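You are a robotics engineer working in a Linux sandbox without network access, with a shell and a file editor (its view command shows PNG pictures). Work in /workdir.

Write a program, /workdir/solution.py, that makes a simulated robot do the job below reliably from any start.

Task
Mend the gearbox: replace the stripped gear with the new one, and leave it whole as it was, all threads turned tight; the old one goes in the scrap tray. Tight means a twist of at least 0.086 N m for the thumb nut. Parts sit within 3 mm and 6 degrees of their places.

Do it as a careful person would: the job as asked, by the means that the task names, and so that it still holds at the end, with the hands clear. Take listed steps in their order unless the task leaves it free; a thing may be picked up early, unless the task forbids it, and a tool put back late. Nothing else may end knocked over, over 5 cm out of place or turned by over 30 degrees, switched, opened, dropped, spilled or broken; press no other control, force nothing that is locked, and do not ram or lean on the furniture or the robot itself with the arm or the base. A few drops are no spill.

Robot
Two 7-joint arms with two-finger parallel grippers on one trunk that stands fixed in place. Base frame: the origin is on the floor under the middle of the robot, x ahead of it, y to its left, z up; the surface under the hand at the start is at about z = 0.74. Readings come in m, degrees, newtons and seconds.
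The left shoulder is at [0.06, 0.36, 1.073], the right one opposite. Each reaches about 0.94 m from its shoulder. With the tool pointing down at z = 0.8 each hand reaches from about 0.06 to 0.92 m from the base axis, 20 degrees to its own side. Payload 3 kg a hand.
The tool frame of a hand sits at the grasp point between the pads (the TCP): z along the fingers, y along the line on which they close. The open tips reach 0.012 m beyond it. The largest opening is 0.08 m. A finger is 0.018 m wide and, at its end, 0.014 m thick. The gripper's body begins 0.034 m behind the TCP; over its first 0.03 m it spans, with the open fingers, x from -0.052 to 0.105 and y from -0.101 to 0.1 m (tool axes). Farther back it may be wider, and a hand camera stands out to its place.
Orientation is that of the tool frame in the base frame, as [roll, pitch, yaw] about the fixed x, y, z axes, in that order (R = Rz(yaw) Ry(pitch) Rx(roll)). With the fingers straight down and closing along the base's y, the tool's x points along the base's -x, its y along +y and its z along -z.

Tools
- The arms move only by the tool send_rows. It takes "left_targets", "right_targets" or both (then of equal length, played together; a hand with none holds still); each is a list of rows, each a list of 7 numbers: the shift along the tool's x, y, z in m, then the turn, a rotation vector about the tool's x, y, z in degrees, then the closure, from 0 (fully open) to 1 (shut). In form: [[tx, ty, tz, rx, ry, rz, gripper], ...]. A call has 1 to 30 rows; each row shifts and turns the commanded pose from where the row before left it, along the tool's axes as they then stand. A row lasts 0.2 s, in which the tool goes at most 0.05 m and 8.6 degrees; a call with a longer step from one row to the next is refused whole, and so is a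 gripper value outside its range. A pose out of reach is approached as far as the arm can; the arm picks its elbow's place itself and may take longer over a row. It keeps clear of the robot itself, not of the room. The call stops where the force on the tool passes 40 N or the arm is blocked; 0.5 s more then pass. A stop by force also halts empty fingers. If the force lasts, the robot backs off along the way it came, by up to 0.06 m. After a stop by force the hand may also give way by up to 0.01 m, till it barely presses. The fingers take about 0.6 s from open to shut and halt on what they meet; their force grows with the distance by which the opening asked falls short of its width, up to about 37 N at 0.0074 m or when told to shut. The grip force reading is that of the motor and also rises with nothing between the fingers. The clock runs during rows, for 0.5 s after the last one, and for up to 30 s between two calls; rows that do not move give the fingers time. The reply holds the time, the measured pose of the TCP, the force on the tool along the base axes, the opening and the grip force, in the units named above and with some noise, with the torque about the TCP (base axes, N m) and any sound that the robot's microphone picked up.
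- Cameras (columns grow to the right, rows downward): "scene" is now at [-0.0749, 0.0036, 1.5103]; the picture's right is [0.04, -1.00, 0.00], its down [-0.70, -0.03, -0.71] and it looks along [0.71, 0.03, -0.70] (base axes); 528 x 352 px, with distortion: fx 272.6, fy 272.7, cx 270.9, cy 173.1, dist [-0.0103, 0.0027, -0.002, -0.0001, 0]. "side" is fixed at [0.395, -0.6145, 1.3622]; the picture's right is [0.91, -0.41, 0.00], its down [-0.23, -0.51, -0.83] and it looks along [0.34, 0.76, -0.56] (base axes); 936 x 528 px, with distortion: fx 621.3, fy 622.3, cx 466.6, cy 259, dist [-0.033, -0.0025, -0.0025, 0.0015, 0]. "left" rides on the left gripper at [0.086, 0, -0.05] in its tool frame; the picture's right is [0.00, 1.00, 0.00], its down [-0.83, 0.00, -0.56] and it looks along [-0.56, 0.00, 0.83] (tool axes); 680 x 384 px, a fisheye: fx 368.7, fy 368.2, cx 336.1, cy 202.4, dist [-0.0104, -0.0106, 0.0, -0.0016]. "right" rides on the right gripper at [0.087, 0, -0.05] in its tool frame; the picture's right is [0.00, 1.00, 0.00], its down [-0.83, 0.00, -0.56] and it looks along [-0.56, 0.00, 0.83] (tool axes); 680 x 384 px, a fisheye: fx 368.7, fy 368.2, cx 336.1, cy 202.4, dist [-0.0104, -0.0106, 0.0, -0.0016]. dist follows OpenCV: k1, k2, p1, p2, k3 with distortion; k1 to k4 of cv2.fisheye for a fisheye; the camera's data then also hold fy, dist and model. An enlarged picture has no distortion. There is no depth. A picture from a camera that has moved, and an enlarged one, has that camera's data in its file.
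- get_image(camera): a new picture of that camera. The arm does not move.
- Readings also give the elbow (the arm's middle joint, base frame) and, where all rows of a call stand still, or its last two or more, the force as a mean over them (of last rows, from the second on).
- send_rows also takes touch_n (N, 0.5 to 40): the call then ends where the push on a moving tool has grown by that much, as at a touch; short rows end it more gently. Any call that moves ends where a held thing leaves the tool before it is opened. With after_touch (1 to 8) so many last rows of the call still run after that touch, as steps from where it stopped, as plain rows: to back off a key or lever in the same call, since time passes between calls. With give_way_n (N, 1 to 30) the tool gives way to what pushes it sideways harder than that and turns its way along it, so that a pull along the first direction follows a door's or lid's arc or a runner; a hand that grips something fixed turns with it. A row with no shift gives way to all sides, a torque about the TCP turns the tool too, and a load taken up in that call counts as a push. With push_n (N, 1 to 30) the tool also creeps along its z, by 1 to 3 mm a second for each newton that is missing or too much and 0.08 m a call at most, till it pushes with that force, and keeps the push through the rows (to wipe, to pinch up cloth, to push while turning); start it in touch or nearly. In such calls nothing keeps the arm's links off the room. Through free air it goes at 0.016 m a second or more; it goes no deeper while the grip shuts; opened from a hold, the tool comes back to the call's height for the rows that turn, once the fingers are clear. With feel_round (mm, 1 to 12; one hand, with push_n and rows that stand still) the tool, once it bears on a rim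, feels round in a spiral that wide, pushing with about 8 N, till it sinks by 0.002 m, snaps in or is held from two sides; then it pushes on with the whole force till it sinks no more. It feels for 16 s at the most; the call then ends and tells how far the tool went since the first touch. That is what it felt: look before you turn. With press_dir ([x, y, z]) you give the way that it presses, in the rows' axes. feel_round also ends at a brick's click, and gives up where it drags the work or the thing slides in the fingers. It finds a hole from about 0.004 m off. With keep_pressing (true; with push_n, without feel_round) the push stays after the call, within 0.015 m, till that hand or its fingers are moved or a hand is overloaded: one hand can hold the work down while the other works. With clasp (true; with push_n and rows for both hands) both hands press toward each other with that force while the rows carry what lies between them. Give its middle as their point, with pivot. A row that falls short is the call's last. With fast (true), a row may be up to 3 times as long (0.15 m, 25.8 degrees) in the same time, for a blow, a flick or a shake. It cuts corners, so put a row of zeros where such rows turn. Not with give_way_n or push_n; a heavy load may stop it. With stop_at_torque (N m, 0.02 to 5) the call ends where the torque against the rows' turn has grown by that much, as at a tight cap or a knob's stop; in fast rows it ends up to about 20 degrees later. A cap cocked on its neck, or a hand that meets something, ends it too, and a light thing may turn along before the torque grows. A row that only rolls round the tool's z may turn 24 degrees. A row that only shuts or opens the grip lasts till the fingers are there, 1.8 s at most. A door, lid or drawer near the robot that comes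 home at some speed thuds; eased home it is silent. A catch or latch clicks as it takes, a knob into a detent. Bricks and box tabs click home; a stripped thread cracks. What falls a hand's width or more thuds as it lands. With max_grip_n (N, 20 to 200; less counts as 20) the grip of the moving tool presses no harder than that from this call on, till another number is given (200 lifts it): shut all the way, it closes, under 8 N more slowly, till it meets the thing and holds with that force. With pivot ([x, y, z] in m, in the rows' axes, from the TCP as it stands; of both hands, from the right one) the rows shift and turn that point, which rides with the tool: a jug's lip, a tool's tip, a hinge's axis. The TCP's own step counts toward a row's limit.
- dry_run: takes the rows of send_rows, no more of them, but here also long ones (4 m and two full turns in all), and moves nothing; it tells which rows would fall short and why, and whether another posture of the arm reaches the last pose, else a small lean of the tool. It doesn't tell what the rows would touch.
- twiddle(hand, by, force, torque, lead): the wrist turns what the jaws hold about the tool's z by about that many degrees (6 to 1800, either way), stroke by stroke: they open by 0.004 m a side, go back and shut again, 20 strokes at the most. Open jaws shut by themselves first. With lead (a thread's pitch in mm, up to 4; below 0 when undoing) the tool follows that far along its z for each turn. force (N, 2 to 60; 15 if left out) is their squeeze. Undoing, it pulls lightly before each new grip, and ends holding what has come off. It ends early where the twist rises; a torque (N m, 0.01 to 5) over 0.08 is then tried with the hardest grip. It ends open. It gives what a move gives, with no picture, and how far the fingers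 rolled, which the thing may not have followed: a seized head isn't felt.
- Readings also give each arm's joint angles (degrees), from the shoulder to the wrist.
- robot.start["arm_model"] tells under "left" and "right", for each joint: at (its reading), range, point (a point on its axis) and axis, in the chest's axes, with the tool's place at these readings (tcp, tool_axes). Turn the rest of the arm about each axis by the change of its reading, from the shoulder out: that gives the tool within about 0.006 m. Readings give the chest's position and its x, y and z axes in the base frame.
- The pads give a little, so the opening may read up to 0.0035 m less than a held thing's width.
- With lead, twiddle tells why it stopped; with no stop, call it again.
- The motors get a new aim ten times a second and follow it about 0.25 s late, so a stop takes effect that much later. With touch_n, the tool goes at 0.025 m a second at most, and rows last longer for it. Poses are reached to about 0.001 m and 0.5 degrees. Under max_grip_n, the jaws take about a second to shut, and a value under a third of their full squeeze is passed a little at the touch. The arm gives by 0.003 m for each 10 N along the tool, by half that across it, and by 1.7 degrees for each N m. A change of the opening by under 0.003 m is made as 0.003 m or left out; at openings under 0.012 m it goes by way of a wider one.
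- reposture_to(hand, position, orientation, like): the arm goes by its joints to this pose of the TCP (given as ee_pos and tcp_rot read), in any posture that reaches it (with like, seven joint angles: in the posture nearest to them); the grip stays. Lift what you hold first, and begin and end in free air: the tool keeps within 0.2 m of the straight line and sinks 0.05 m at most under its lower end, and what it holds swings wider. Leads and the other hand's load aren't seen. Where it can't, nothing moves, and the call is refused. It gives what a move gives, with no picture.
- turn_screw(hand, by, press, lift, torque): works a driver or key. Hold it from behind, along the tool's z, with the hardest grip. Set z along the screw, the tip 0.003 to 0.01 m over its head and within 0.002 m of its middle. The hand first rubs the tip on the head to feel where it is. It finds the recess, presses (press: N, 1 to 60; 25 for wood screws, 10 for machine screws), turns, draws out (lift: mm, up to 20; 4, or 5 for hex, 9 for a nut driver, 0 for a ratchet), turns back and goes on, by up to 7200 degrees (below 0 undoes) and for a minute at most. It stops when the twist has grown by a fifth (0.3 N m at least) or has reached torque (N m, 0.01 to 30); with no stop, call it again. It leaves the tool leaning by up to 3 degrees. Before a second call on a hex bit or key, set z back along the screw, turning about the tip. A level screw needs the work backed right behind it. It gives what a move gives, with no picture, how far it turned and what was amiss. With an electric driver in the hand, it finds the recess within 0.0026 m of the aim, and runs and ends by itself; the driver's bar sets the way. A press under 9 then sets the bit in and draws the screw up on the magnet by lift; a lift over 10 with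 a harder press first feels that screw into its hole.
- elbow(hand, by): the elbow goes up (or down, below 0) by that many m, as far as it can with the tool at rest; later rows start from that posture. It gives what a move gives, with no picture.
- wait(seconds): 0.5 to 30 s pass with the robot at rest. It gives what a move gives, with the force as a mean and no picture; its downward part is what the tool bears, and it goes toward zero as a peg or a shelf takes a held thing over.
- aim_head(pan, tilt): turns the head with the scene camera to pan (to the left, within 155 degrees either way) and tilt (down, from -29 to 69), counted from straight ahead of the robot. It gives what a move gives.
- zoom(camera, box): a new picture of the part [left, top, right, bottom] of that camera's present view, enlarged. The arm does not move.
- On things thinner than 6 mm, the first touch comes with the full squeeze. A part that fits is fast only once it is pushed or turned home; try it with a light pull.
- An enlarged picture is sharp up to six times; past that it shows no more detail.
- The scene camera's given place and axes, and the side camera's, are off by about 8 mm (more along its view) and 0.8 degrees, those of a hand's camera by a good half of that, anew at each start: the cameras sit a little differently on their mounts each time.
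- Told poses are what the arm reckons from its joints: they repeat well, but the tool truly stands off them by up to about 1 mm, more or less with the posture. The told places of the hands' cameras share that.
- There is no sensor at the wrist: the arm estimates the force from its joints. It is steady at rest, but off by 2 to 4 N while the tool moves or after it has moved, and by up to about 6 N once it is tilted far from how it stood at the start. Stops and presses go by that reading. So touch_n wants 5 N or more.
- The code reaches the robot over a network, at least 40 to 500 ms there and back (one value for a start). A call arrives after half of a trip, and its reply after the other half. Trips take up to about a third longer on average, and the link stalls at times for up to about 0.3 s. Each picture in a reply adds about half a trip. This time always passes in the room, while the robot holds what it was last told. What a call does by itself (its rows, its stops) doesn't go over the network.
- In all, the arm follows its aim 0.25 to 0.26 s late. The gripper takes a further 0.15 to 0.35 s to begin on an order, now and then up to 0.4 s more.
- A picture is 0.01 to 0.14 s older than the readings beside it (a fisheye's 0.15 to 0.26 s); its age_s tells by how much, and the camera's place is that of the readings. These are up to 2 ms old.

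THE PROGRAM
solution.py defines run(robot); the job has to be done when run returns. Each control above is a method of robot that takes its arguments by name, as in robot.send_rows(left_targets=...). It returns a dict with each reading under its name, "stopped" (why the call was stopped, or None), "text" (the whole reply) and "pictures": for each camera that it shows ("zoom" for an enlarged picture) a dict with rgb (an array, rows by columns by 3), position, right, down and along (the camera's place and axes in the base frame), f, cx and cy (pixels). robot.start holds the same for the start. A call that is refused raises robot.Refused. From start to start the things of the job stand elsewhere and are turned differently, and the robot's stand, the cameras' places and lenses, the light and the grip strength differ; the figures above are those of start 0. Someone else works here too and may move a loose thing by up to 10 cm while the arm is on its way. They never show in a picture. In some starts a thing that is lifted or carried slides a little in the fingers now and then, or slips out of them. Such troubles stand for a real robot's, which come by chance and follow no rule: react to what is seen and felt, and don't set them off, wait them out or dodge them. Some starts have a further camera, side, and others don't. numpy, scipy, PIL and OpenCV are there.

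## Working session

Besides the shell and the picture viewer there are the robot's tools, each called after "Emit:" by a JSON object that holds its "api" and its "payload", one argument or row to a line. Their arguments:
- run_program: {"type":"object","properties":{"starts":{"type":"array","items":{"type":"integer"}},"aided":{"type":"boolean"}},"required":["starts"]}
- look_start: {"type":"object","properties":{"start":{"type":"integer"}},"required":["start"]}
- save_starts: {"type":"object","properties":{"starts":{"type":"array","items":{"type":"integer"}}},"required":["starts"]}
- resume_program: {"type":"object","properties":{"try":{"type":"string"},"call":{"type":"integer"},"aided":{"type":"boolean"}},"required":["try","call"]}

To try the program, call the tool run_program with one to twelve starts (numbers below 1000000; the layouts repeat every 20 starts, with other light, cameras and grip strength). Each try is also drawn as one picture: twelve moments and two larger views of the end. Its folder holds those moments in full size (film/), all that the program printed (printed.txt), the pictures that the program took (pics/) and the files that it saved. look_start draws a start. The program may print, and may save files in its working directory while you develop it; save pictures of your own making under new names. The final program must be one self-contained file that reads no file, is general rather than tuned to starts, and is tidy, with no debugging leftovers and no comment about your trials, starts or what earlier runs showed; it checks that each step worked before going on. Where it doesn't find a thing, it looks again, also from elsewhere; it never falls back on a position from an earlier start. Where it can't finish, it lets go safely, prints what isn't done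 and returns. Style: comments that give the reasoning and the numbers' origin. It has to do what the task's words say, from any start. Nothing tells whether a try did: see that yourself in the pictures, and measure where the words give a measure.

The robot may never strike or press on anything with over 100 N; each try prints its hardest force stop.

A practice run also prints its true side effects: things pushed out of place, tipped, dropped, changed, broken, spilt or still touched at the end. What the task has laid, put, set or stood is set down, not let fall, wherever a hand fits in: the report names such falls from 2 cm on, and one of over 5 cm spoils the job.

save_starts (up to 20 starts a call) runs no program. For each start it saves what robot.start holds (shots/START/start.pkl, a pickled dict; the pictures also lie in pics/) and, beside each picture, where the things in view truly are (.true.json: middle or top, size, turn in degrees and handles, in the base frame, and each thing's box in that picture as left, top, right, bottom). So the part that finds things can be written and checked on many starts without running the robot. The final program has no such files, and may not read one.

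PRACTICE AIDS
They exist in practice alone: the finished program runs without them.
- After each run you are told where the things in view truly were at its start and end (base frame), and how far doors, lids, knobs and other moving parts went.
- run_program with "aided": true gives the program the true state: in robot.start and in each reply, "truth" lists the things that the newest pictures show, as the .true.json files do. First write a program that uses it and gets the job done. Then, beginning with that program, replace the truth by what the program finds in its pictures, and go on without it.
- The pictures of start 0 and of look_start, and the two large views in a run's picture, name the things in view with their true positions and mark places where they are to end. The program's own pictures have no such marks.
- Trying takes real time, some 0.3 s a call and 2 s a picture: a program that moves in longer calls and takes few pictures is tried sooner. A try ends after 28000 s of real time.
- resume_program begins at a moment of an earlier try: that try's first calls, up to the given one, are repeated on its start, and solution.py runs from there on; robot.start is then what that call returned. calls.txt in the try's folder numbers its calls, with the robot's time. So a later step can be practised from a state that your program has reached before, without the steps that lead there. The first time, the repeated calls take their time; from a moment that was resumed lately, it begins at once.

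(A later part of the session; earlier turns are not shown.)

```bash
cd /workdir; for s in 0 5; do grep -v "^  " runs/016_start$s/log.txt | cut -c1-190; grep twid runs/016_start$s/log.txt | cut -c60-330; done
```

```text
SEEN thumb nut right at [686. -52.] 0.846 [691.7, -48.2, 852.0] h0 t0 s0.80 cpu 0.7 TRUE [0.692, -0.049, 0.852] tilt 0
SEEN thumb nut left at [686. -52.] 0.846 [691.1, -48.3, 852.0] h0 t0 s0.91 cpu 0.7 TRUE [0.692, -0.049, 0.852] tilt 0
SEEN thumb nut left at [686.  56.] 0.846 [691.1, 57.7, 852.0] h0 t0 s0.90 cpu 0.7 TRUE [0.692, 0.057, 0.852] tilt 0
FELT cover 0.2
BOX [691.1, 4.7, 852.0] h-90 t0 s0.00 table 0.7402 head [0.005 0.002 0.   ] tray [ 0.6511107  -0.17701783  0.748     ] [array([-0.0107,  0.0019, -0.    ]), array([0.0001, 0.0059, 0.    ])]
STEP take_off thumb nut t 54.0 call 25
SEEN thumb nut left at [691.  58.] 0.846 [690.9, 57.7, 852.2] h0 t0 s0.90 cpu 0.7 TRUE [0.692, 0.057, 0.852] tilt 0
STEP take_off thumb nut t 150.3 call 47
SEEN thumb nut left at [691. -48.] 0.846 [691.0, -48.2, 852.2] h0 t0 s0.91 cpu 0.7 TRUE [0.692, -0.049, 0.852] tilt 0
STEP take_off cover t 247.1 call 69
SEEN cover left at [691.   5.] 0.812 [691.3, 4.7, 829.2] h90 t0 s0.88 cpu 1.1 TRUE [0.692, 0.004, 0.829] tilt 0
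STEP take_off spacer t 277.0 call 82
SEEN spacer left at [691. -17.] 0.832 [691.1, -16.4, 837.2] h0 t0 s0.93 cpu 0.7 TRUE [0.692, -0.017, 0.837] tilt 0
SEEN spacer left at [691.   5.] 0.832 [691.1, -16.4, 837.2] h0 t0 s0.93 cpu 1.4 TRUE [0.692, -0.017, 0.837] tilt 0
STEP take_off output gear t 311.2 call 100
SEEN output gear left at [691. -16.] 0.815 [691.3, -16.4, 823.7] h0 t0 s0.76 cpu 0.8 TRUE [0.692, -0.017, 0.823] tilt 0
SEEN output gear left at [691.   5.] 0.815 [691.3, -16.4, 823.7] h0 t0 s0.76 cpu 1.6 TRUE [0.692, -0.017, 0.823] tilt 0
STEP scrap stripped gear t 346.0 call 118
SEEN stripped gear right at [691.   5.] 0.805 [691.7, 13.5, 819.2] h0 t0 s0.65 cpu 0.8 TRUE [0.692, 0.013, 0.819] tilt 0
STEP scrap stripped gear t 379.8 call 134
SEEN stripped gear right at [ 643. -177.] 0.744 [642.3, -178.3, 758.2] h0 t0 s0.66 cpu 0.8 TRUE [0.643, -0.179, 0.758] tilt 0
STEP put_on new gear t 387.0 call 140
SEEN new gear left at [653. 153.] 0.74 [647.1, 153.4, 754.2] h0 t0 s0.73 cpu 0.8 TRUE [0.648, 0.153, 0.754] tilt 0
GRIP new gear -79 0 [647.1 153.4 769.2] (0, 0)
FELT new gear 0.0
STEP put_on output gear t 427.1 call 158
SEEN output gear left at [474.  34.] 0.74 [473.4, 34.6, 748.7] h0 t0 s0.80 cpu 0.8 TRUE [0.474, 0.034, 0.748] tilt 0
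GRIP output gear -98 0 [473.4  34.6 762.2] (0, 0)
FELT output gear 0.1
STEP put_on spacer t 461.5 call 174
SEEN spacer left at [554. 120.] 0.74 [553.1, 120.6, 745.2] h0 t0 s0.96 cpu 0.7 TRUE [0.554, 0.12, 0.745] tilt 0
GRIP spacer -86 0 [553.1 120.6 754.2] (0, 0)
EVENT setback in put_on the spacer has slipped out of the fingers
STEP put_on spacer t 484.0 call 184
SEEN spacer left at [554. 121.] 0.74 [552.2, 120.7, 745.2] h0 t0 s0.96 cpu 0.7 TRUE [0.553, 0.12, 0.745] tilt 0
GRIP spacer -86 0 [552.2 120.7 754.2] (0, 0)
FELT spacer 0.2
STEP put_on cover t 517.7 call 200
SEEN cover left at [476. -96.] 0.74 [474.9, -96.3, 756.5] h90 t-0 s0.96 cpu 2.0 TRUE [0.476, -0.097, 0.757] tilt 0
GRIP cover -90 0 [474.9 -96.3 765.3] (0, 0)
FELT cover 0.3
STEP put_on thumb nut t 554.5 call 216
SEEN thumb nut left at [539.   4.] 0.74 [538.2, 5.8, 746.2] h0 t0 s0.91 cpu 0.8 TRUE [0.539, 0.005, 0.746] tilt 0
GRIP thumb nut -97 0 [538.2   5.8 754.7] (0, 0)
FELT thumb nut 0.0
STEP put_on thumb nut t 675.9 call 248
SEEN thumb nut left at [540.  64.] 0.74 [539.3, 65.6, 746.2] h0 t0 s0.91 cpu 0.8 TRUE [0.54, 0.065, 0.746] tilt 0
GRIP thumb nut -92 0 [539.3  65.6 754.7] (0, 0)
FELT thumb nut -0.2
STEP scrap stripped gear t 792.5 call 278
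SEEN stripped gear right at [ 642. -178.] 0.744 [642.3, -178.2, 758.2] h0 t0 s0.66 cpu 0.9 TRUE [0.643, -0.179, 0.758] tilt 0
ue': 0.16} t 668.9 [0.6918, 0.0581, 0.8598] [-180.0, -0.1, 97.6] F [0.4, 0.5, -0.5] op 0.0301 STOP the twist at the wrist rose to the torque asked for fingers rolled: 11.0 / strokes: 2 / stopped: the twist at the wrist rose to the torque asked for
ue': 0.16} t 786.1 [0.6923, -0.0497, 0.8599] [-179.9, 0.1, 98.2] F [0.9, 2.7, 0.2] op 0.0291 STOP the twist at the wrist rose to the torque asked for fingers rolled: 2.0 / strokes: 2 / stopped: the twist at the wrist rose to the torque asked for
SEEN thumb nut right at [591.   1.] 0.846 [591.3, 1.7, 852.0] h0 t0 s0.86 cpu 0.7 TRUE [0.592, 0.001, 0.852] tilt 0
SEEN thumb nut right at [610.   8.] 0.846 [591.3, 1.7, 852.0] h0 t0 s0.86 cpu 1.3 TRUE [0.592, 0.001, 0.852] tilt 0
SEEN thumb nut left at [591.   1.] 0.846 [590.2, 0.8, 852.0] h0 t0 s0.87 cpu 0.7 TRUE [0.592, 0.001, 0.852] tilt 0
SEEN thumb nut left at [610.   8.] 0.846 [590.2, 0.8, 852.0] h0 t0 s0.87 cpu 1.4 TRUE [0.592, 0.001, 0.852] tilt 0
SEEN thumb nut left at [591. 107.] 0.846 [590.1, 106.6, 852.0] h0 t0 s0.87 cpu 0.7 TRUE [0.592, 0.107, 0.852] tilt 0
SEEN thumb nut left at [610. 118.] 0.846 [590.1, 106.6, 852.0] h0 t0 s0.87 cpu 1.4 TRUE [0.592, 0.107, 0.852] tilt 0
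FELT cover -0.2
BOX [590.1, 53.7, 852.0] h-90 t0 s0.00 table 0.7398 head [-0.02 -0.01  0.  ] tray [ 0.62648388 -0.10492964  0.748     ] [array([ 0.0012, -0.0034, -0.    ]), array([ 0.0002,  0.0056, -0.    ]
STEP take_off thumb nut t 54.2 call 40
SEEN thumb nut left at [590. 107.] 0.846 [590.3, 106.8, 851.8] h0 t0 s0.87 cpu 0.7 TRUE [0.592, 0.107, 0.852] tilt 0
STEP take_off thumb nut t 142.2 call 62
SEEN thumb nut left at [590.   1.] 0.846 [590.0, 0.9, 851.8] h0 t0 s0.88 cpu 0.7 TRUE [0.592, 0.001, 0.852] tilt 0
STEP take_off cover t 231.7 call 84
SEEN cover left at [590.  54.] 0.812 [590.1, 54.0, 828.8] h90 t0 s0.84 cpu 1.3 TRUE [0.592, 0.054, 0.829] tilt 0
STEP take_off spacer t 255.7 call 97
SEEN spacer left at [590.  33.] 0.832 [590.1, 32.5, 836.8] h0 t0 s0.90 cpu 0.8 TRUE [0.592, 0.033, 0.837] tilt 0
SEEN spacer left at [590.  54.] 0.832 [590.1, 32.5, 836.8] h0 t0 s0.90 cpu 1.5 TRUE [0.592, 0.033, 0.837] tilt 0
STEP take_off output gear t 283.1 call 115
SEEN output gear left at [590.  33.] 0.815 [589.6, 32.7, 823.3] h0 t0 s0.75 cpu 0.7 TRUE [0.592, 0.033, 0.823] tilt 0
SEEN output gear left at [590.  54.] 0.815 [589.6, 32.7, 823.3] h0 t0 s0.75 cpu 1.5 TRUE [0.592, 0.033, 0.823] tilt 0
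STEP scrap stripped gear t 311.2 call 133
SEEN stripped gear left at [590.  54.] 0.805 [590.4, 62.6, 818.8] h0 t0 s0.66 cpu 0.8 TRUE [0.592, 0.063, 0.819] tilt 0
STEP scrap stripped gear t 335.2 call 148
SEEN stripped gear left at [ 615. -111.] 0.744 [613.6, -110.0, 757.8] h0 t0 s0.65 cpu 0.8 TRUE [0.615, -0.11, 0.758] tilt 0
EVENT setback in scrap the scrap tray is not where it was
STEP scrap stripped gear t 345.2 call 155
SEEN stripped gear right at [ 614. -110.] 0.744 [615.1, -109.6, 757.8] h0 t0 s0.69 cpu 0.7 TRUE [0.615, -0.11, 0.758] tilt 0
STEP put_on new gear t 357.5 call 164
EVENT unseen new gear right at [ 230. -436.] 0.74  cpu 4.8 TRUE [0.666, 0.059, 0.754] tilt 0
SEEN new gear right at [665.  60.] 0.74 [665.9, 59.4, 753.8] h0 t0 s0.72 cpu 0.8 TRUE [0.666, 0.059, 0.754] tilt 0
GRIP new gear 0 15 [665.9  59.4 768.8] (15, 0)
STEP put_on new gear t 400.0 call 187
SEEN new gear right at [377.  26.] 0.74 [376.4, 27.2, 753.8] h0 t0 s0.71 cpu 0.8 TRUE [0.377, 0.027, 0.754] tilt 0
GRIP new gear 111 0 [376.4  27.2 768.8] (0, 0)
FELT new gear 0.6
STEP put_on output gear t 433.7 call 205
SEEN output gear right at [ 487. -127.] 0.74 [485.9, -125.3, 748.3] h0 t0 s0.74 cpu 0.8 TRUE [0.487, -0.126, 0.748] tilt 0
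GRIP output gear 89 0 [ 485.9 -125.3  761.8] (0, 0)
FELT output gear 0.5
STEP put_on spacer t 465.3 call 223
SEEN spacer right at [454. -65.] 0.74 [454.0, -63.7, 744.8] h0 t0 s0.88 cpu 0.7 TRUE [0.455, -0.064, 0.745] tilt 0
GRIP spacer 97 0 [454.  -63.7 753.8] (0, 0)
FELT spacer 0.6
STEP put_on cover t 495.8 call 241
SEEN cover right at [436. 172.] 0.74 [435.8, 172.6, 757.0] h90 t0 s0.97 cpu 2.4 TRUE [0.436, 0.172, 0.757] tilt 0
GRIP cover 90 0 [435.8 172.6 765.6] (0, 0)
FELT cover 0.6
STEP put_on thumb nut t 526.5 call 258
SEEN thumb nut right at [440.  54.] 0.74 [440.1, 55.3, 745.8] h0 t0 s0.87 cpu 0.8 TRUE [0.441, 0.055, 0.746] tilt 0
GRIP thumb nut 108 0 [440.1  55.3 754.3] (0, 0)
FELT thumb nut 0.6
STEP put_on thumb nut t 631.1 call 290
SEEN thumb nut right at [441.  -7.] 0.74 [439.1, -5.6, 745.8] h0 t0 s0.86 cpu 0.8 TRUE [0.44, -0.006, 0.746] tilt 0
GRIP thumb nut 103 0 [439.1  -5.6 754.3] (0, 0)
FELT thumb nut 0.6
STEP scrap stripped gear t 747.6 call 322
SEEN stripped gear right at [ 615. -110.] 0.744 [615.1, -109.4, 757.8] h0 t0 s0.65 cpu 0.8 TRUE [0.615, -0.11, 0.758] tilt 0
EVENT setback in scrap the scrap tray is not where it was
STEP scrap stripped gear t 757.2 call 329
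SEEN stripped gear right at [ 615. -109.] 0.744 [615.1, -109.4, 757.8] h0 t0 s0.65 cpu 0.8 TRUE [0.615, -0.11, 0.758] tilt 0
EVENT setback in scrap the scrap tray is not where it was
STEP scrap stripped gear t 771.8 call 339
SEEN stripped gear right at [ 615. -109.] 0.744 [615.0, -109.4, 757.8] h0 t0 s0.65 cpu 0.8 TRUE [0.615, -0.11, 0.758] tilt 0
EVENT setback in scrap the scrap tray is not where it was
STEP scrap stripped gear t 788.1 call 349
SEEN stripped gear right at [ 615. -109.] 0.744 [615.1, -109.2, 757.8] h0 t0 s0.68 cpu 0.7 TRUE [0.615, -0.11, 0.758] tilt 0
ue': 0.16} t 626.3 [0.592, 0.1074, 0.8598] [180.0, 0.0, -99.6] F [0.4, 2.3, 0.8] op 0.0291 STOP the twist at the wrist rose to the torque asked for fingers rolled: 2.0 / strokes: 2 / stopped: the twist at the wrist rose to the torque asked for
ue': 0.16} t 729.8 [0.592, 0.0012, 0.8607] [180.0, 0.3, -92.5] F [-0.8, 1.8, 0.6] op 0.0301 STOP the twist at the wrist rose to the torque asked for fingers rolled: 48.0 / strokes: 2 / stopped: the twist at the wrist rose to the torque asked for
ue': 0.16} t 742.6 [0.592, 0.0006, 0.8607] [180.0, 0.4, -93.3] F [-1.8, 2.7, 0.3] op 0.0291 STOP the twist at the wrist rose to the torque asked for fingers rolled: 2.0 / strokes: 2 / stopped: the twist at the wrist rose to the torque asked for
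```

```bash
cd /workdir && cat mk.sh && wc -l src/*.py && cat src/a_head.py
```

```text
#!/bin/bash
# ./mk.sh -> final build; ./mk.sh dev [extra.py] -> with logging hook
cd /workdir; cat src/a_head.py src/b_vision.py src/c_arm.py src/d_job.py > solution.py
if [ -n "$1" ]; then cat dev/hook.py $2 >> solution.py; fi
python -m py_compile solution.py
  154 src/a_head.py
   61 src/a_head_old.py
  236 src/aided1.py
  249 src/b_vision.py
  211 src/c_arm.py
  131 src/c_arm_old.py
  534 src/d_job.py
   36 src/plan.py
 1612 total
"""Mend the gearbox: take it apart, swap the stripped gear for the new one, put it together.

The head camera tells roughly where things are. Before a part is gripped, a hand camera looks at
it from two opposite sides and its known outline is fitted to both pictures. Parts are set down
by touch, and each one that is put on is pressed with the fingertips to check its height. After a
setback the part is looked for afresh, and the step goes on from where it really lies.

Lengths are in m and angles in degrees. Sizes and heights are those of the gearbox's parts.
"""
import math
from dataclasses import dataclass, field

import cv2
import numpy as np
from scipy import ndimage
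from scipy.optimize import minimize
from scipy.spatial.transform import Rotation

TABLE_Z = 0.74      # as stated; a touch on the cover corrects it
TIP = 0.012         # how far the fingertips reach past the TCP
STUD_SPAN = 0.053   # from the gearbox's middle to each stud
STUD_TOP = 0.120    # over the table; nothing on the gearbox is higher
PITCH = 0.0008      # of the M5 studs
THREAD = 0.005      # how far a nut is screwed down after it has dropped over its stud
TRAVEL = 0.17       # TCP over the table: a gear that hangs 0.035 below it still clears the studs
LOOK = 0.16         # TCP over a part's top: the camera then sees 0.08 all round it
SPAN = 0.05         # how far from the expected place a close look searches
REACH = 0.775       # from the shoulder, fingers down; the arm is straight at about 0.8
LEANS = (-28, 55)   # beyond these the camera or the gripper's body is lower than the fingertips
STROKE = 264        # one turn of a nut by the wrist: 11 rows of 24, within the joint's range
GRIP_N = 30
TIGHT_NM = 0.16     # the 0.086 asked for, with room for the noise of the wrist's torque
ROUNDS = 10         # attempts at one step; standing a tipped part up takes three or four

# Hue from and to, least and most saturation, once the table is balanced to grey.
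COLOURS = {"red": (-14, 14, 0.3, 1), "brown": (18, 38, 0.4, 1), "brass": (30, 64, 0.35, 1),
           "yellow": (40, 58, 0.55, 1), "blue": (208, 240, 0.3, 1),
           "white": (-60, 300, 0, 0.25), "dark": (-60, 300, 0, 0.25)}


@dataclass(frozen=True)
class Kind:
    colour: str
    drums: tuple    # cylinders from the foot up: (from, to, radius, toothed)
    bore: float     # radius
    width: float    # between the fingers
    grip: float     # TCP over the foot: tips clear of the floor, or of the gear's disc
    seat: float     # foot over the table when in place
    entry: float    # foot over the table when the part meets its shaft or stud
    match: float    # least score of a true fit; teeth and shadows keep the gears' lower

    @property
    def height(self):
        return self.drums[-1][1]

    @property
    def radius(self):
        return self.drums[0][2]

    @property
    def toothed(self):
        return self.drums[0][3]


IDLER = ((0, 0.010, 0.0194, True), (0.010, 0.018, 0.0082, True), (0.018, 0.028, 0.0066, False))
WHEEL = ((0, 0.008, 0.0214, True), (0.008, 0.017, 0.0078, False))
NUT = Kind("red", ((0, 0.012, 0.0095, False),), 0.003, 0.0185, 0.0145, 0.106, 0.120, 0.6)
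COVER = Kind("blue", ((0, 0.034, 0.068, False),), 0.003, 0.0555, 0.026, 0.072, 0.089, 0.55)
SPACER = Kind("brass", ((0, 0.010, 0.0066, False),), 0.0037, 0.0127, 0.014, 0.092, 0.102, 0.6)
OUTPUT = Kind("dark", WHEEL, 0.0033, 0.0146, 0.022, 0.075, 0.102, 0.52)
OLD = Kind("brown", IDLER, 0.0027, 0.0136, 0.029, 0.065, 0.093, 0.5)
NEW = Kind("white", IDLER, 0.0027, 0.0136, 0.029, 0.065, 0.093, 0.5)


class Setback(Exception):
    """A step did not work; it may be tried again."""


class Stuck(Exception):
    """The job cannot be finished."""


def unit(angle):
    return np.array([math.cos(math.radians(angle)), math.sin(math.radians(angle))])


def bearing(offset):
    return math.degrees(math.atan2(offset[1], offset[0]))


def distance(a, b):
    """Between places, as seen from above."""
    return np.linalg.norm(np.asarray(a)[..., :2] - np.asarray(b)[..., :2], axis=-1)


def nearest(angle, to, period=360):
    """The angle, give or take whole periods, that is nearest to another."""
    return to + (angle - to + period / 2) % period - period / 2


def turned(heading, tilt=0.0):
    """Axes whose z is tipped by tilt toward the heading."""
    return Rotation.from_euler("ZY", [heading, tilt], degrees=True).as_matrix()


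def tool_axes(yaw, lean=0.0):
    """Fingers down. At yaw 0 the camera is on the robot's side; a lean above 0 raises it."""
    return turned(yaw, 180 + lean)


def tilt_of(axis):
    return math.degrees(math.acos(np.clip(axis[2], -1, 1)))


def rest_height(kind, tilt):
    """How high a part's middle is over its lowest point."""
    sin, cos = math.sin(math.radians(tilt)), math.cos(math.radians(tilt))
    return max(radius * abs(sin) - (z - kind.height / 2) * cos
               for *ends, radius, _ in kind.drums for z in ends)


@dataclass
class Pose:
    middle: np.ndarray
    heading: float = 0.0
    tilt: float = 0.0
    score: float = 0.0

    @property
    def axes(self):
        return turned(self.heading, self.tilt)

    @property
    def upright(self):
        return tilt_of(self.axes[:, 2]) < 12


@dataclass(eq=False)
class Part:
    name: str
    kind: Kind
    pose: Pose = None       # where it was last seen or left
    seat: Pose = None       # its place in the gearbox
    fallen: bool = False    # it left the fingers at that pose and has not been seen since
    failed_grips: list = field(default_factory=list)

    @property
    def foot(self):
        return self.pose.middle[2] - rest_height(self.kind, self.pose.tilt)

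    @property
    def on_axis(self):
        """Whether it is over or on its own shaft or stud."""
        return self.pose.upright and distance(self.pose.middle, self.seat.middle) < 0.004
```

```bash
cd /workdir && cat src/b_vision.py
```

```text
# Seeing


class View:
    """An enlarged picture, hence one without distortion, and where its camera stood."""

    def __init__(self, picture, correction):
        self.rgb = np.asarray(picture["rgb"], np.float32)
        self.eye = np.asarray(picture["position"], float) + correction
        self.focal = picture["f"]
        lens = [[self.focal, 0, picture["cx"]], [0, self.focal, picture["cy"]], [0, 0, 1]]
        self.matrix = lens @ np.array([picture["right"], picture["down"], picture["along"]])
        # Most of what is pale in any picture is the grey table: it gives the colour cast.
        hsv = cv2.cvtColor(self.rgb, cv2.COLOR_RGB2HSV)
        pale = (hsv[..., 1] < 0.3) & (hsv[..., 2] > 50)
        self.grey = np.median(self.rgb[pale], 0) if pale.any() else np.full(3, 128, np.float32)

    def project(self, points):
        image = (points - self.eye) @ self.matrix.T
        return (image[..., :2] / image[..., 2:]).astype(np.float32)

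    def sample(self, image, points):
        """The image's values at a grid of points of the room; 0 outside the picture."""
        return cv2.remap(image, self.project(points), None, cv2.INTER_LINEAR)


def coloured(balanced, colour):
    hue, saturation, _ = cv2.split(cv2.cvtColor(balanced, cv2.COLOR_RGB2HSV))
    hue = (hue + 60) % 360 - 60
    first, last, least, most = COLOURS[colour]
    return (hue >= first) & (hue <= last) & (saturation >= least) & (saturation <= most)


class Survey:
    """A wide view, redrawn as a map of the level plane at height z."""

    CELL = 0.002

    def __init__(self, view, z):
        x, y = np.meshgrid(np.arange(0.2, 1.0, self.CELL), np.arange(-0.7, 0.7, self.CELL))
        self.places = np.dstack([x, y, np.full_like(x, z)])
        blurred = cv2.GaussianBlur(view.rgb, (0, 0), 0.7)
        self.rgb = view.sample(blurred, self.places) / view.grey
        self.light = self.rgb.mean(2)
        # The bare table is the largest even, grey patch. Its mottling and soft shadows change
        # the brightness by under 2 % a cell, the outline of a thing by far more.
        slope = ndimage.gaussian_gradient_magnitude(np.log(self.light + 0.2), 1)
        even = (slope < 0.022) & (self.light > 0.3) & coloured(self.rgb, "white")
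        patches, _ = ndimage.label(ndimage.binary_opening(even, iterations=2))
        self.bare = patches == 1 + np.bincount(patches.ravel(), minlength=2)[1:].argmax()

    def mask(self, colour):
        mask = coloured(self.rgb, colour) & (self.light > 0.05) & ~self.bare
        if colour in ("white", "dark"):
            # These differ from the table around them in brightness alone.
            around = (ndimage.gaussian_filter(self.light * self.bare, 12)
                      / (ndimage.gaussian_filter(1.0 * self.bare, 12) + 1e-9))
            mask &= self.light > 1.06 * around if colour == "white" else self.light < 0.75 * around
        return mask

    def blobs(self, colour, least, most):
        """Middles of the patches of that colour and area, each with the share of table round it."""
        patches, count = ndimage.label(ndimage.binary_fill_holes(self.mask(colour)))
        areas = np.bincount(patches.ravel(), minlength=count + 1) * self.CELL ** 2
        found = []
        for label in np.flatnonzero((areas > least) & (areas < most)):
            middle = self.places[patches == label].mean(0)
            gap = distance(self.places, middle) - math.sqrt(areas[label] / math.pi)
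            found.append((middle, self.bare[(gap > 0.012) & (gap < 0.024)].mean()))
        return found

    def nuts_on_cover(self):
        """Two red spots a studs' span apart with blue between them, or None."""
        spots = [middle for middle, _ in self.blobs("red", 0.0001, 0.001)]
        blue = self.places[self.mask("blue")]
        for index, a in enumerate(spots):
            for b in spots[:index]:
                if abs(distance(a, b) - 2 * STUD_SPAN) < 0.012 and len(blue) and all(
                        distance(blue, a + share * (b - a)).min() < 0.004
                        for share in np.linspace(0.2, 0.8, 7)):
                    return a, b
        return None

    def tray(self):
        """The middle of the yellow tray (0.1 square, so 0.01 m2), or None."""
        found = self.blobs("yellow", 0.006, 0.017)
        return max(found, key=lambda blob: blob[1])[0] if found else None

    def candidates(self, kind):
        """Where a part of this kind may lie on the table, with the share of table round it."""
        area = 0.007 if kind is COVER else math.pi * kind.radius ** 2
        return [blob for blob in self.blobs(kind.colour, 0.4 * area, 3 * area) if blob[1] > 0.2]


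class Closeup(View):
    """A view from a hand's camera, some 0.2 m away, prepared for fitting outlines."""

    def __init__(self, picture, correction, hand_axes):
        super().__init__(picture, correction)
        self.hand_axes = hand_axes
        self.mm = self.focal / 220
        # Each pixel gets its edge's direction, as a doubled angle so that dark-to-light and
        # light-to-dark count alike, and how jagged it is, which marks teeth. Both run from 0 at
        # the picture's grain (the median) to 1; the logarithm makes shadows matter little.
        image = cv2.GaussianBlur(np.log(self.rgb + 25), (0, 0), max(0.22 * self.mm, 1))
        dy, dx = np.gradient(image, axis=(0, 1))
        tensor = np.dstack([part.sum(2) for part in (dy * dy - dx * dx, -2 * dx * dy, dx * dx + dy * dy)])
        near, wide = (cv2.GaussianBlur(tensor, (0, 0), size * self.mm) for size in (0.22, 0.66))
        grain = 6 * np.median(near[..., 2]) + 0.00005
        jagged = wide[..., 2] - np.hypot(wide[..., 0], wide[..., 1])
        self.sharp = np.dstack([near[..., :2] / (near[..., 2:] + grain),
                                jagged / (jagged + grain + 0.2 * wide[..., 2])])
        self.soft = cv2.GaussianBlur(self.sharp, (0, 0), 0.55 * self.mm)

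    def share_of(self, kind):
        """For each pixel, the share of the kind's colour within about the part's radius."""
        mask = coloured(cv2.GaussianBlur(self.rgb, (0, 0), 2) / self.grey, kind.colour)
        size = round(1400 * min(kind.radius, 0.02) * self.mm)
        return cv2.blur(mask.astype(np.float32), (size, size))

    def agreement(self, image, edges, axes, middles):
        """For each place of the part's middle: how well the picture bears out its edges, up to 1."""
        points, lines = edges[0] @ axes.T, edges[1] @ axes.T
        placed = middles.mean(0) + points
        run = self.project(placed + 0.001 * lines) - self.project(placed)
        angle, plain = 2 * np.arctan2(run[:, 1], run[:, 0]), lines.any(1)
        wanted = np.column_stack([plain * np.cos(angle), plain * np.sin(angle), ~plain]).ravel()
        bases = ((middles - self.eye) @ self.matrix.T).astype(np.float32)
        steps = (points @ self.matrix.T).astype(np.float32)
        scores = []
        for some in np.array_split(bases, len(bases) // 500 + 1):
            u, v, w = (some[:, None, i] + steps[:, i] for i in range(3))
            scores.append(cv2.remap(image, u / w, v / w, cv2.INTER_LINEAR).reshape(len(some), -1) @ wanted)
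        return np.concatenate(scores) / len(points)


def ring(radius, middle, count):
    """Points of a level circle, and its directions there."""
    angles = np.linspace(0, 2 * np.pi, count, endpoint=False) + np.pi / count
    out = np.column_stack([np.cos(angles), np.sin(angles), 0 * angles])
    return radius * out + middle, np.cross([0, 0, 1], out)


def line(start, end, count):
    return np.linspace(start, end, count), np.tile(np.subtract(end, start) / math.dist(start, end), (count, 1))


def cover_edges():
    """The top: 0.124 by 0.056 with corners of radius 0.01, and the holes for the studs."""
    top = COVER.height / 2
    corners, directions = ring(0.01, [0, 0, top], 24)
    edges = [(corners + np.sign(corners) * [0.052, 0.018, 0], directions)]
    for side in (-1, 1):
        edges += [line([-0.05, side * 0.028, top], [0.05, side * 0.028, top], 24),
                  line([side * 0.062, -0.016, top], [side * 0.062, 0.016, top], 16),
                  ring(COVER.bore, [side * STUD_SPAN, 0, top], 12)]
    return [np.vstack(part) for part in zip(*edges)]


def part_edges(kind, eye):
    """Points and directions (none for teeth) of the edges that the eye sees, in the part's axes."""
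    if kind is COVER:
        return cover_edges()
    foot, sight = -kind.height / 2, eye / np.linalg.norm(eye)
    flank = np.append(unit(bearing(eye) + 90), 0)
    edges = [ring(kind.bore, [0, 0, z], 36) for z in (foot, -foot)]
    for low, high, radius, toothed in kind.drums:
        for z in (low, high):
            rim, directions = ring(radius, [0, 0, foot + z], round(12 + 2500 * radius))
            edges.append((rim, directions * (not toothed)))
        if not toothed:
            edges += [line(side * radius * flank + [0, 0, foot + low + 0.001],
                           side * radius * flank + [0, 0, foot + high - 0.001], 7) for side in (-1, 1)]
    points, directions = (np.vstack(part) for part in zip(*edges))
    # Leave out what is seen end on, and what is hidden: its line of sight enters the part.
    shown = np.abs(directions @ sight) < 0.95
    rays = points[:, None] + np.arange(0.0005, 0.045, 0.001)[:, None] * sight
    spread, level = np.linalg.norm(rays[..., :2], axis=2), rays[..., 2] - foot
    for low, high, radius, _ in kind.drums:
        shown &= ~((spread < radius - 0.0002) & (level > low) & (level < high)).any(1)
    return points[shown], directions[shown]


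def refine(views, kind, pose, tumbled):
    """Polish a pose; height and tilt are free only if the part may have tumbled."""
    edges = [part_edges(kind, (view.eye - pose.middle) @ pose.axes) for view in views]
    # First steps in x, y, z, heading, tilt and scale. The scale is free by 4 %, as the camera's
    # distance is only known to some 8 mm.
    steps = np.array([0.001, 0.001, 0.001 * tumbled, 1 if kind is COVER else 6 * tumbled, 6 * tumbled, 0.015])
    steps = np.diag(steps)[steps > 0]

    def moved(change):
        return Pose(pose.middle + change[:3], pose.heading + change[3], pose.tilt + change[4])

    def cost(values, sharp):
        change = values @ steps
        trial = moved(change)
        axes = trial.axes * (1 + np.clip(change[5], -0.04, 0.04))
        return -np.mean([view.agreement(view.sharp if sharp else view.soft, edge, axes, trial.middle[None])
                         for view, edge in zip(views, edges)])

    values = np.zeros(len(steps))
    for sharp, size in ((False, 1.0), (True, 0.3)):
        simplex = np.vstack([values, values + size * np.eye(len(steps))])
        best = minimize(cost, values, (sharp,), "Nelder-Mead",
                        options={"initial_simplex": simplex, "xatol": 0.03, "fatol": 0.002})
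        values = best.x
    found = moved(values @ steps)
    found.score = -best.fun
    return found


def attitudes(kind, tumbled):
    """Headings and tilts to try, near enough together for refine() to get from one to the truth."""
    if kind is COVER:
        return [(heading, 0) for heading in range(0, 180, 4)]
    if not tumbled:
        return [(0, 0)]
    return [(heading, tilt) for tilt in range(0, 181, 18)
            for heading in np.linspace(0, 360, max(1, round(20 * math.sin(math.radians(tilt)))), endpoint=False)]


def fit(views, kind, xy, floors, taken, tumbled=False):
    """The pose near xy, resting at one of the floor heights, that the views bear out best.

    Returns None if none is good enough. Places that other parts have taken are left out.
    """
    offsets = np.arange(-SPAN, SPAN, 0.0015 if tumbled or kind is COVER else 0.001)
    grid = np.dstack(np.meshgrid(xy[0] + offsets, xy[1] + offsets))
    shares = [view.share_of(kind) for view in views]
    found = []
    for heading, tilt in attitudes(kind, tumbled):
        axes = turned(heading, tilt)
        edges = [part_edges(kind, (view.eye - [*xy[:2], np.mean(floors)]) @ axes) for view in views]
        for floor in floors:
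            middles = np.dstack([grid, np.full(grid.shape[:2], floor + rest_height(kind, tilt))])
            likely = [view.sample(share, middles) > 0.25 for view, share in zip(views, shares)]
            likely += [np.linalg.norm(middles - place, axis=2) > 0.007 for place in taken]
            middles = middles[np.all(likely, 0)]
            if len(middles):
                scores = np.mean([view.agreement(view.soft, edge, axes, middles)
                                  for view, edge in zip(views, edges)], 0)
                found.append(Pose(middles[scores.argmax()], heading, tilt, scores.max()))
    found.sort(key=lambda pose: -pose.score)
    polished = [refine(views, kind, pose, tumbled) for pose in found[:8 if tumbled else 2]]
    best = max(polished, key=lambda pose: pose.score, default=None)
    return best if best and best.score >= kind.match else None
```

```bash
cd /workdir && cat src/c_arm.py
```

```text
# Moving


STILL = [0.0] * 6


class Arm:
    """One arm. Rows count from the commanded pose, so that pose is kept track of here."""

    def __init__(self, robot, readings, name):
        self.robot, self.readings, self.name = robot, readings, name
        self.side = 1 if name == "right" else -1
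        self.shoulder = np.array([0.06, -0.36 * self.side])
        self.held = None            # the part in the fingers
        self.held_width = 0.0
        self.camera_error = None    # in tool axes, once measured
        self.closure = 0.0
        self.resync()

    def read(self, key):
        return np.array(self.readings[f"{self.name}_{key}"], float)

    @property
    def pos(self):
        return self.read("ee_pos")

    @property
    def axes(self):
        return Rotation.from_euler("xyz", self.read("tcp_rot"), degrees=True).as_matrix()

    @property
    def opening(self):
        return float(self.read("opening"))

    def stretch(self, place):
        return distance(place, self.shoulder)

    def middle_yaw(self, place):
        """Mid-range of the wrist joint (-209 to 119) over the place; 139 either way is safe."""
        return bearing(place[:2] - self.shoulder) + 45 * self.side

    def resync(self):
        self.aim, self.aim_axes = self.pos, self.axes

    def aim_angles(self):
        yaw = bearing(self.aim_axes[:, 1]) - 90
        return nearest(yaw, self.middle_yaw(self.aim)), math.degrees(math.asin(self.aim_axes[2, 0]))

    def call(self, tool, **args):
        reply = getattr(self.robot, tool)(**args)
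        self.readings.update(reply)
        return reply

    def send(self, rows, **options):
        """Play rows of shift, turn and, if given, closure. Return why they were stopped, or None."""
        # The robot rounds to 0.1 mm and 0.1 degree. Rounding the running sums keeps that from
        # adding up, which matters for a thread's lead of 0.05 mm a row.
        grain = np.array([0.0001] * 3 + [0.1] * 3)
        steps = np.diff(np.round(np.cumsum([STILL] + [row[:6] for row in rows], 0) / grain), axis=0) * grain
        for first in range(0, len(rows), 30):
            batch = []
            for row, step in zip(rows[first:first + 30], steps[first:]):
                self.closure = row[6] if len(row) > 6 else self.closure
                batch.append([*step.round(4).tolist(), float(self.closure)])
                self.aim = self.aim + self.aim_axes @ step[:3]
                self.aim_axes = self.aim_axes @ Rotation.from_rotvec(step[3:], degrees=True).as_matrix()
            stop = self.call("send_rows", **{f"{self.name}_targets": batch}, **options)["stopped"]
            lost = self.held and (self.opening < self.held_width - 0.004 or "left the tool" in (stop or ""))
            if stop and "touch_n" in options and not lost:
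                self.aim[2] = self.pos[2]   # touches are only sought straight up or down
            elif stop:
                self.resync()
            elif "push_n" in options:
                self.aim[2] = self.pos[2] - 0.0003 * options["push_n"]  # the arm's give
            if lost:
                part, self.held = self.held, None
                part.pose, part.fallen = Pose(self.pos), True
                raise Setback(f"the {part.name} has slipped out of the fingers")
            if stop:
                return stop
        return None

    def must(self, rows, **options):
        """Play rows that nothing should stop."""
        stop = self.send(rows, **options)
        if stop:
            raise Setback(f"the {self.name} arm was stopped: {stop}")

    def path(self, places, step, yaw=None, lean=None):
        """Rows along straight legs through the places; the first leg also takes the turn."""
        yaw0, lean0 = self.aim_angles()
        yaw, lean = yaw0 if yaw is None else yaw, lean0 if lean is None else lean
        rest = Rotation.from_matrix(tool_axes(yaw0, lean0).T @ self.aim_axes).as_rotvec(degrees=True)
        turn = math.hypot(yaw - yaw0, lean - lean0) + np.linalg.norm(rest)
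        rows, here, axes = [], self.aim, self.aim_axes
        for place in places:
            shift = np.asarray(place, float) - here
            count = max(1, math.ceil(np.linalg.norm(shift) / step), math.ceil(turn / 8.3))
            for share in np.arange(1, count + 1) / count:
                left = 1 - share if turn else 0.0
                after = (tool_axes(yaw + left * (yaw0 - yaw), lean + left * (lean0 - lean))
                         @ Rotation.from_rotvec(left * rest, degrees=True).as_matrix())
                rows.append([*axes.T @ shift / count,
                             *Rotation.from_matrix(axes.T @ after).as_rotvec(degrees=True)])
                axes = after
            here, turn = here + shift, 0.0
        return rows

    def move(self, *places, yaw=None, lean=None):
        """Go through free air, more slowly with a part in the fingers."""
        self.must(self.path(places, 0.025 if self.held else 0.04, yaw, lean))
        if np.linalg.norm(self.pos - self.aim) > 0.003:
            self.resync()

    def lower(self, z, expected=None):
        """Feel straight down to z. Return whether something is in the way.

        The force is only estimated, so a stop counts as a touch where one is expected, or when
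        the hand gets no further at the next go.
        """
        for _ in range(8):
            before = self.pos[2]
            if not self.send(self.path([[*self.aim[:2], z]], 0.004), touch_n=6):
                return False
            if before - self.pos[2] < 0.0008 or (expected and abs(self.pos[2] - expected) < 0.0015):
                break
        return True

    def roll(self, yaw):
        """Rows that turn the upright hand on the spot; such rows may take 24 degrees each."""
        turn = self.aim_angles()[0] - yaw
        count = math.ceil(abs(turn) / 23.8)
        return [[0, 0, 0, 0, 0, turn / count] for _ in range(count)]

    def set_gap(self, gap):
        """Have the fingers take this opening with the next rows."""
        self.held, self.closure = None, float(np.clip(1 - gap / 0.08, 0, 1))

    def open(self, gap):
        self.set_gap(gap)
        self.send([STILL])

    def take(self, part, least, most):
        """Shut the fingers and check from their opening that they have the part."""
        self.send([[*STILL, 1]], max_grip_n=GRIP_N)
        if not least < self.opening < most:
            raise Setback(f"the fingers missed the {part.name}")
        self.held, self.held_width = part, self.opening

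    def view(self, target, half):
        """An enlarged picture of what lies within about `half` of the target."""
        camera = self.robot.start["pictures"][self.name]
        # The camera sits at (0.087, 0, -0.05) in the tool frame and is a fisheye: an angle off
        # its axis is a distance from the picture's centre.
        offset = self.axes.T @ (target - self.pos) - [0.087, 0, -0.05]
        *aside, ahead = np.array([[0, 1, 0], [-0.83, 0, -0.56], [-0.56, 0, 0.83]]) @ offset
        centre = [camera["cx"], camera["cy"]] + (camera["f"] * math.atan2(math.hypot(*aside), ahead)
                                                 * unit(bearing(aside)))
        size = np.array(camera["rgb"].shape[1::-1])
        radius = int(min(camera["f"] * half / np.linalg.norm(offset), size.min() // 2))
        column, row = (int(value) for value in np.clip(centre, radius, size - radius))
        reply = self.call("zoom", camera=self.name,
                          box=[column - radius, row - radius, column + radius, row + radius])
        error = np.zeros(3) if self.camera_error is None else self.camera_error
        return Closeup(reply["pictures"]["zoom"], self.axes @ error, self.axes)


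def hand_outline(gap):
    """Points on the underside of the hand, in tool axes: fingers, body and camera."""
    points = [(x, side * (gap / 2 + y), z) for x in (-0.009, 0, 0.009) for side in (-1, 1)
              for y, z in ((0, TIP), (0.007, TIP), (0.014, TIP), (0.026, -0.022))]
    points += [(x, y, z) for y in np.linspace(-0.1, 0.1, 21)
               for x, z in ((-0.019, -0.034), (0, -0.034), (0.019, -0.034), (-0.03, -0.09), (0.03, -0.09))]
    points += [(x, y, -0.046) for x in (-0.03, -0.041, -0.052) for y in (-0.016, -0.005, 0.005, 0.016)]
    points += [(x, y, z) for y in (-0.012, -0.004, 0.004, 0.012)
               for x, z in ((0.109, -0.069), (0.102, -0.06), (0.095, -0.05), (0.084, -0.056),
                            (0.073, -0.062), (0.06, -0.078), (0.045, -0.085))]
    return np.array(points)


def hand_depth(lean):
    """How far the hand's lowest point is under the TCP."""
    return -(hand_outline(0) @ tool_axes(0, lean)[2]).min()


@dataclass
class Grip:
    """A way to hold a part: the TCP's place, the hand's angles and the part's width there."""
    pose: Pose
    place: np.ndarray
    yaw: float
    lean: float
    width: float

    @property
    def axis(self):
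        """The part's axis, in tool axes."""
        return tool_axes(self.yaw, self.lean).T @ self.pose.axes[:, 2]

    @property
    def offset(self):
        """The part's middle, in tool axes."""
        return tool_axes(self.yaw, self.lean).T @ (self.pose.middle - self.place)

    def best_release(self):
        """The lean at which the held part is most nearly upright, and its tilt then."""
        leans = np.arange(LEANS[1], LEANS[0] - 1, -1)
        tilts = [tilt_of(tool_axes(0, lean) @ self.axis) for lean in leans]
        return (self.lean, 0) if self.pose.upright else (leans[np.argmin(tilts)], min(tilts))
```

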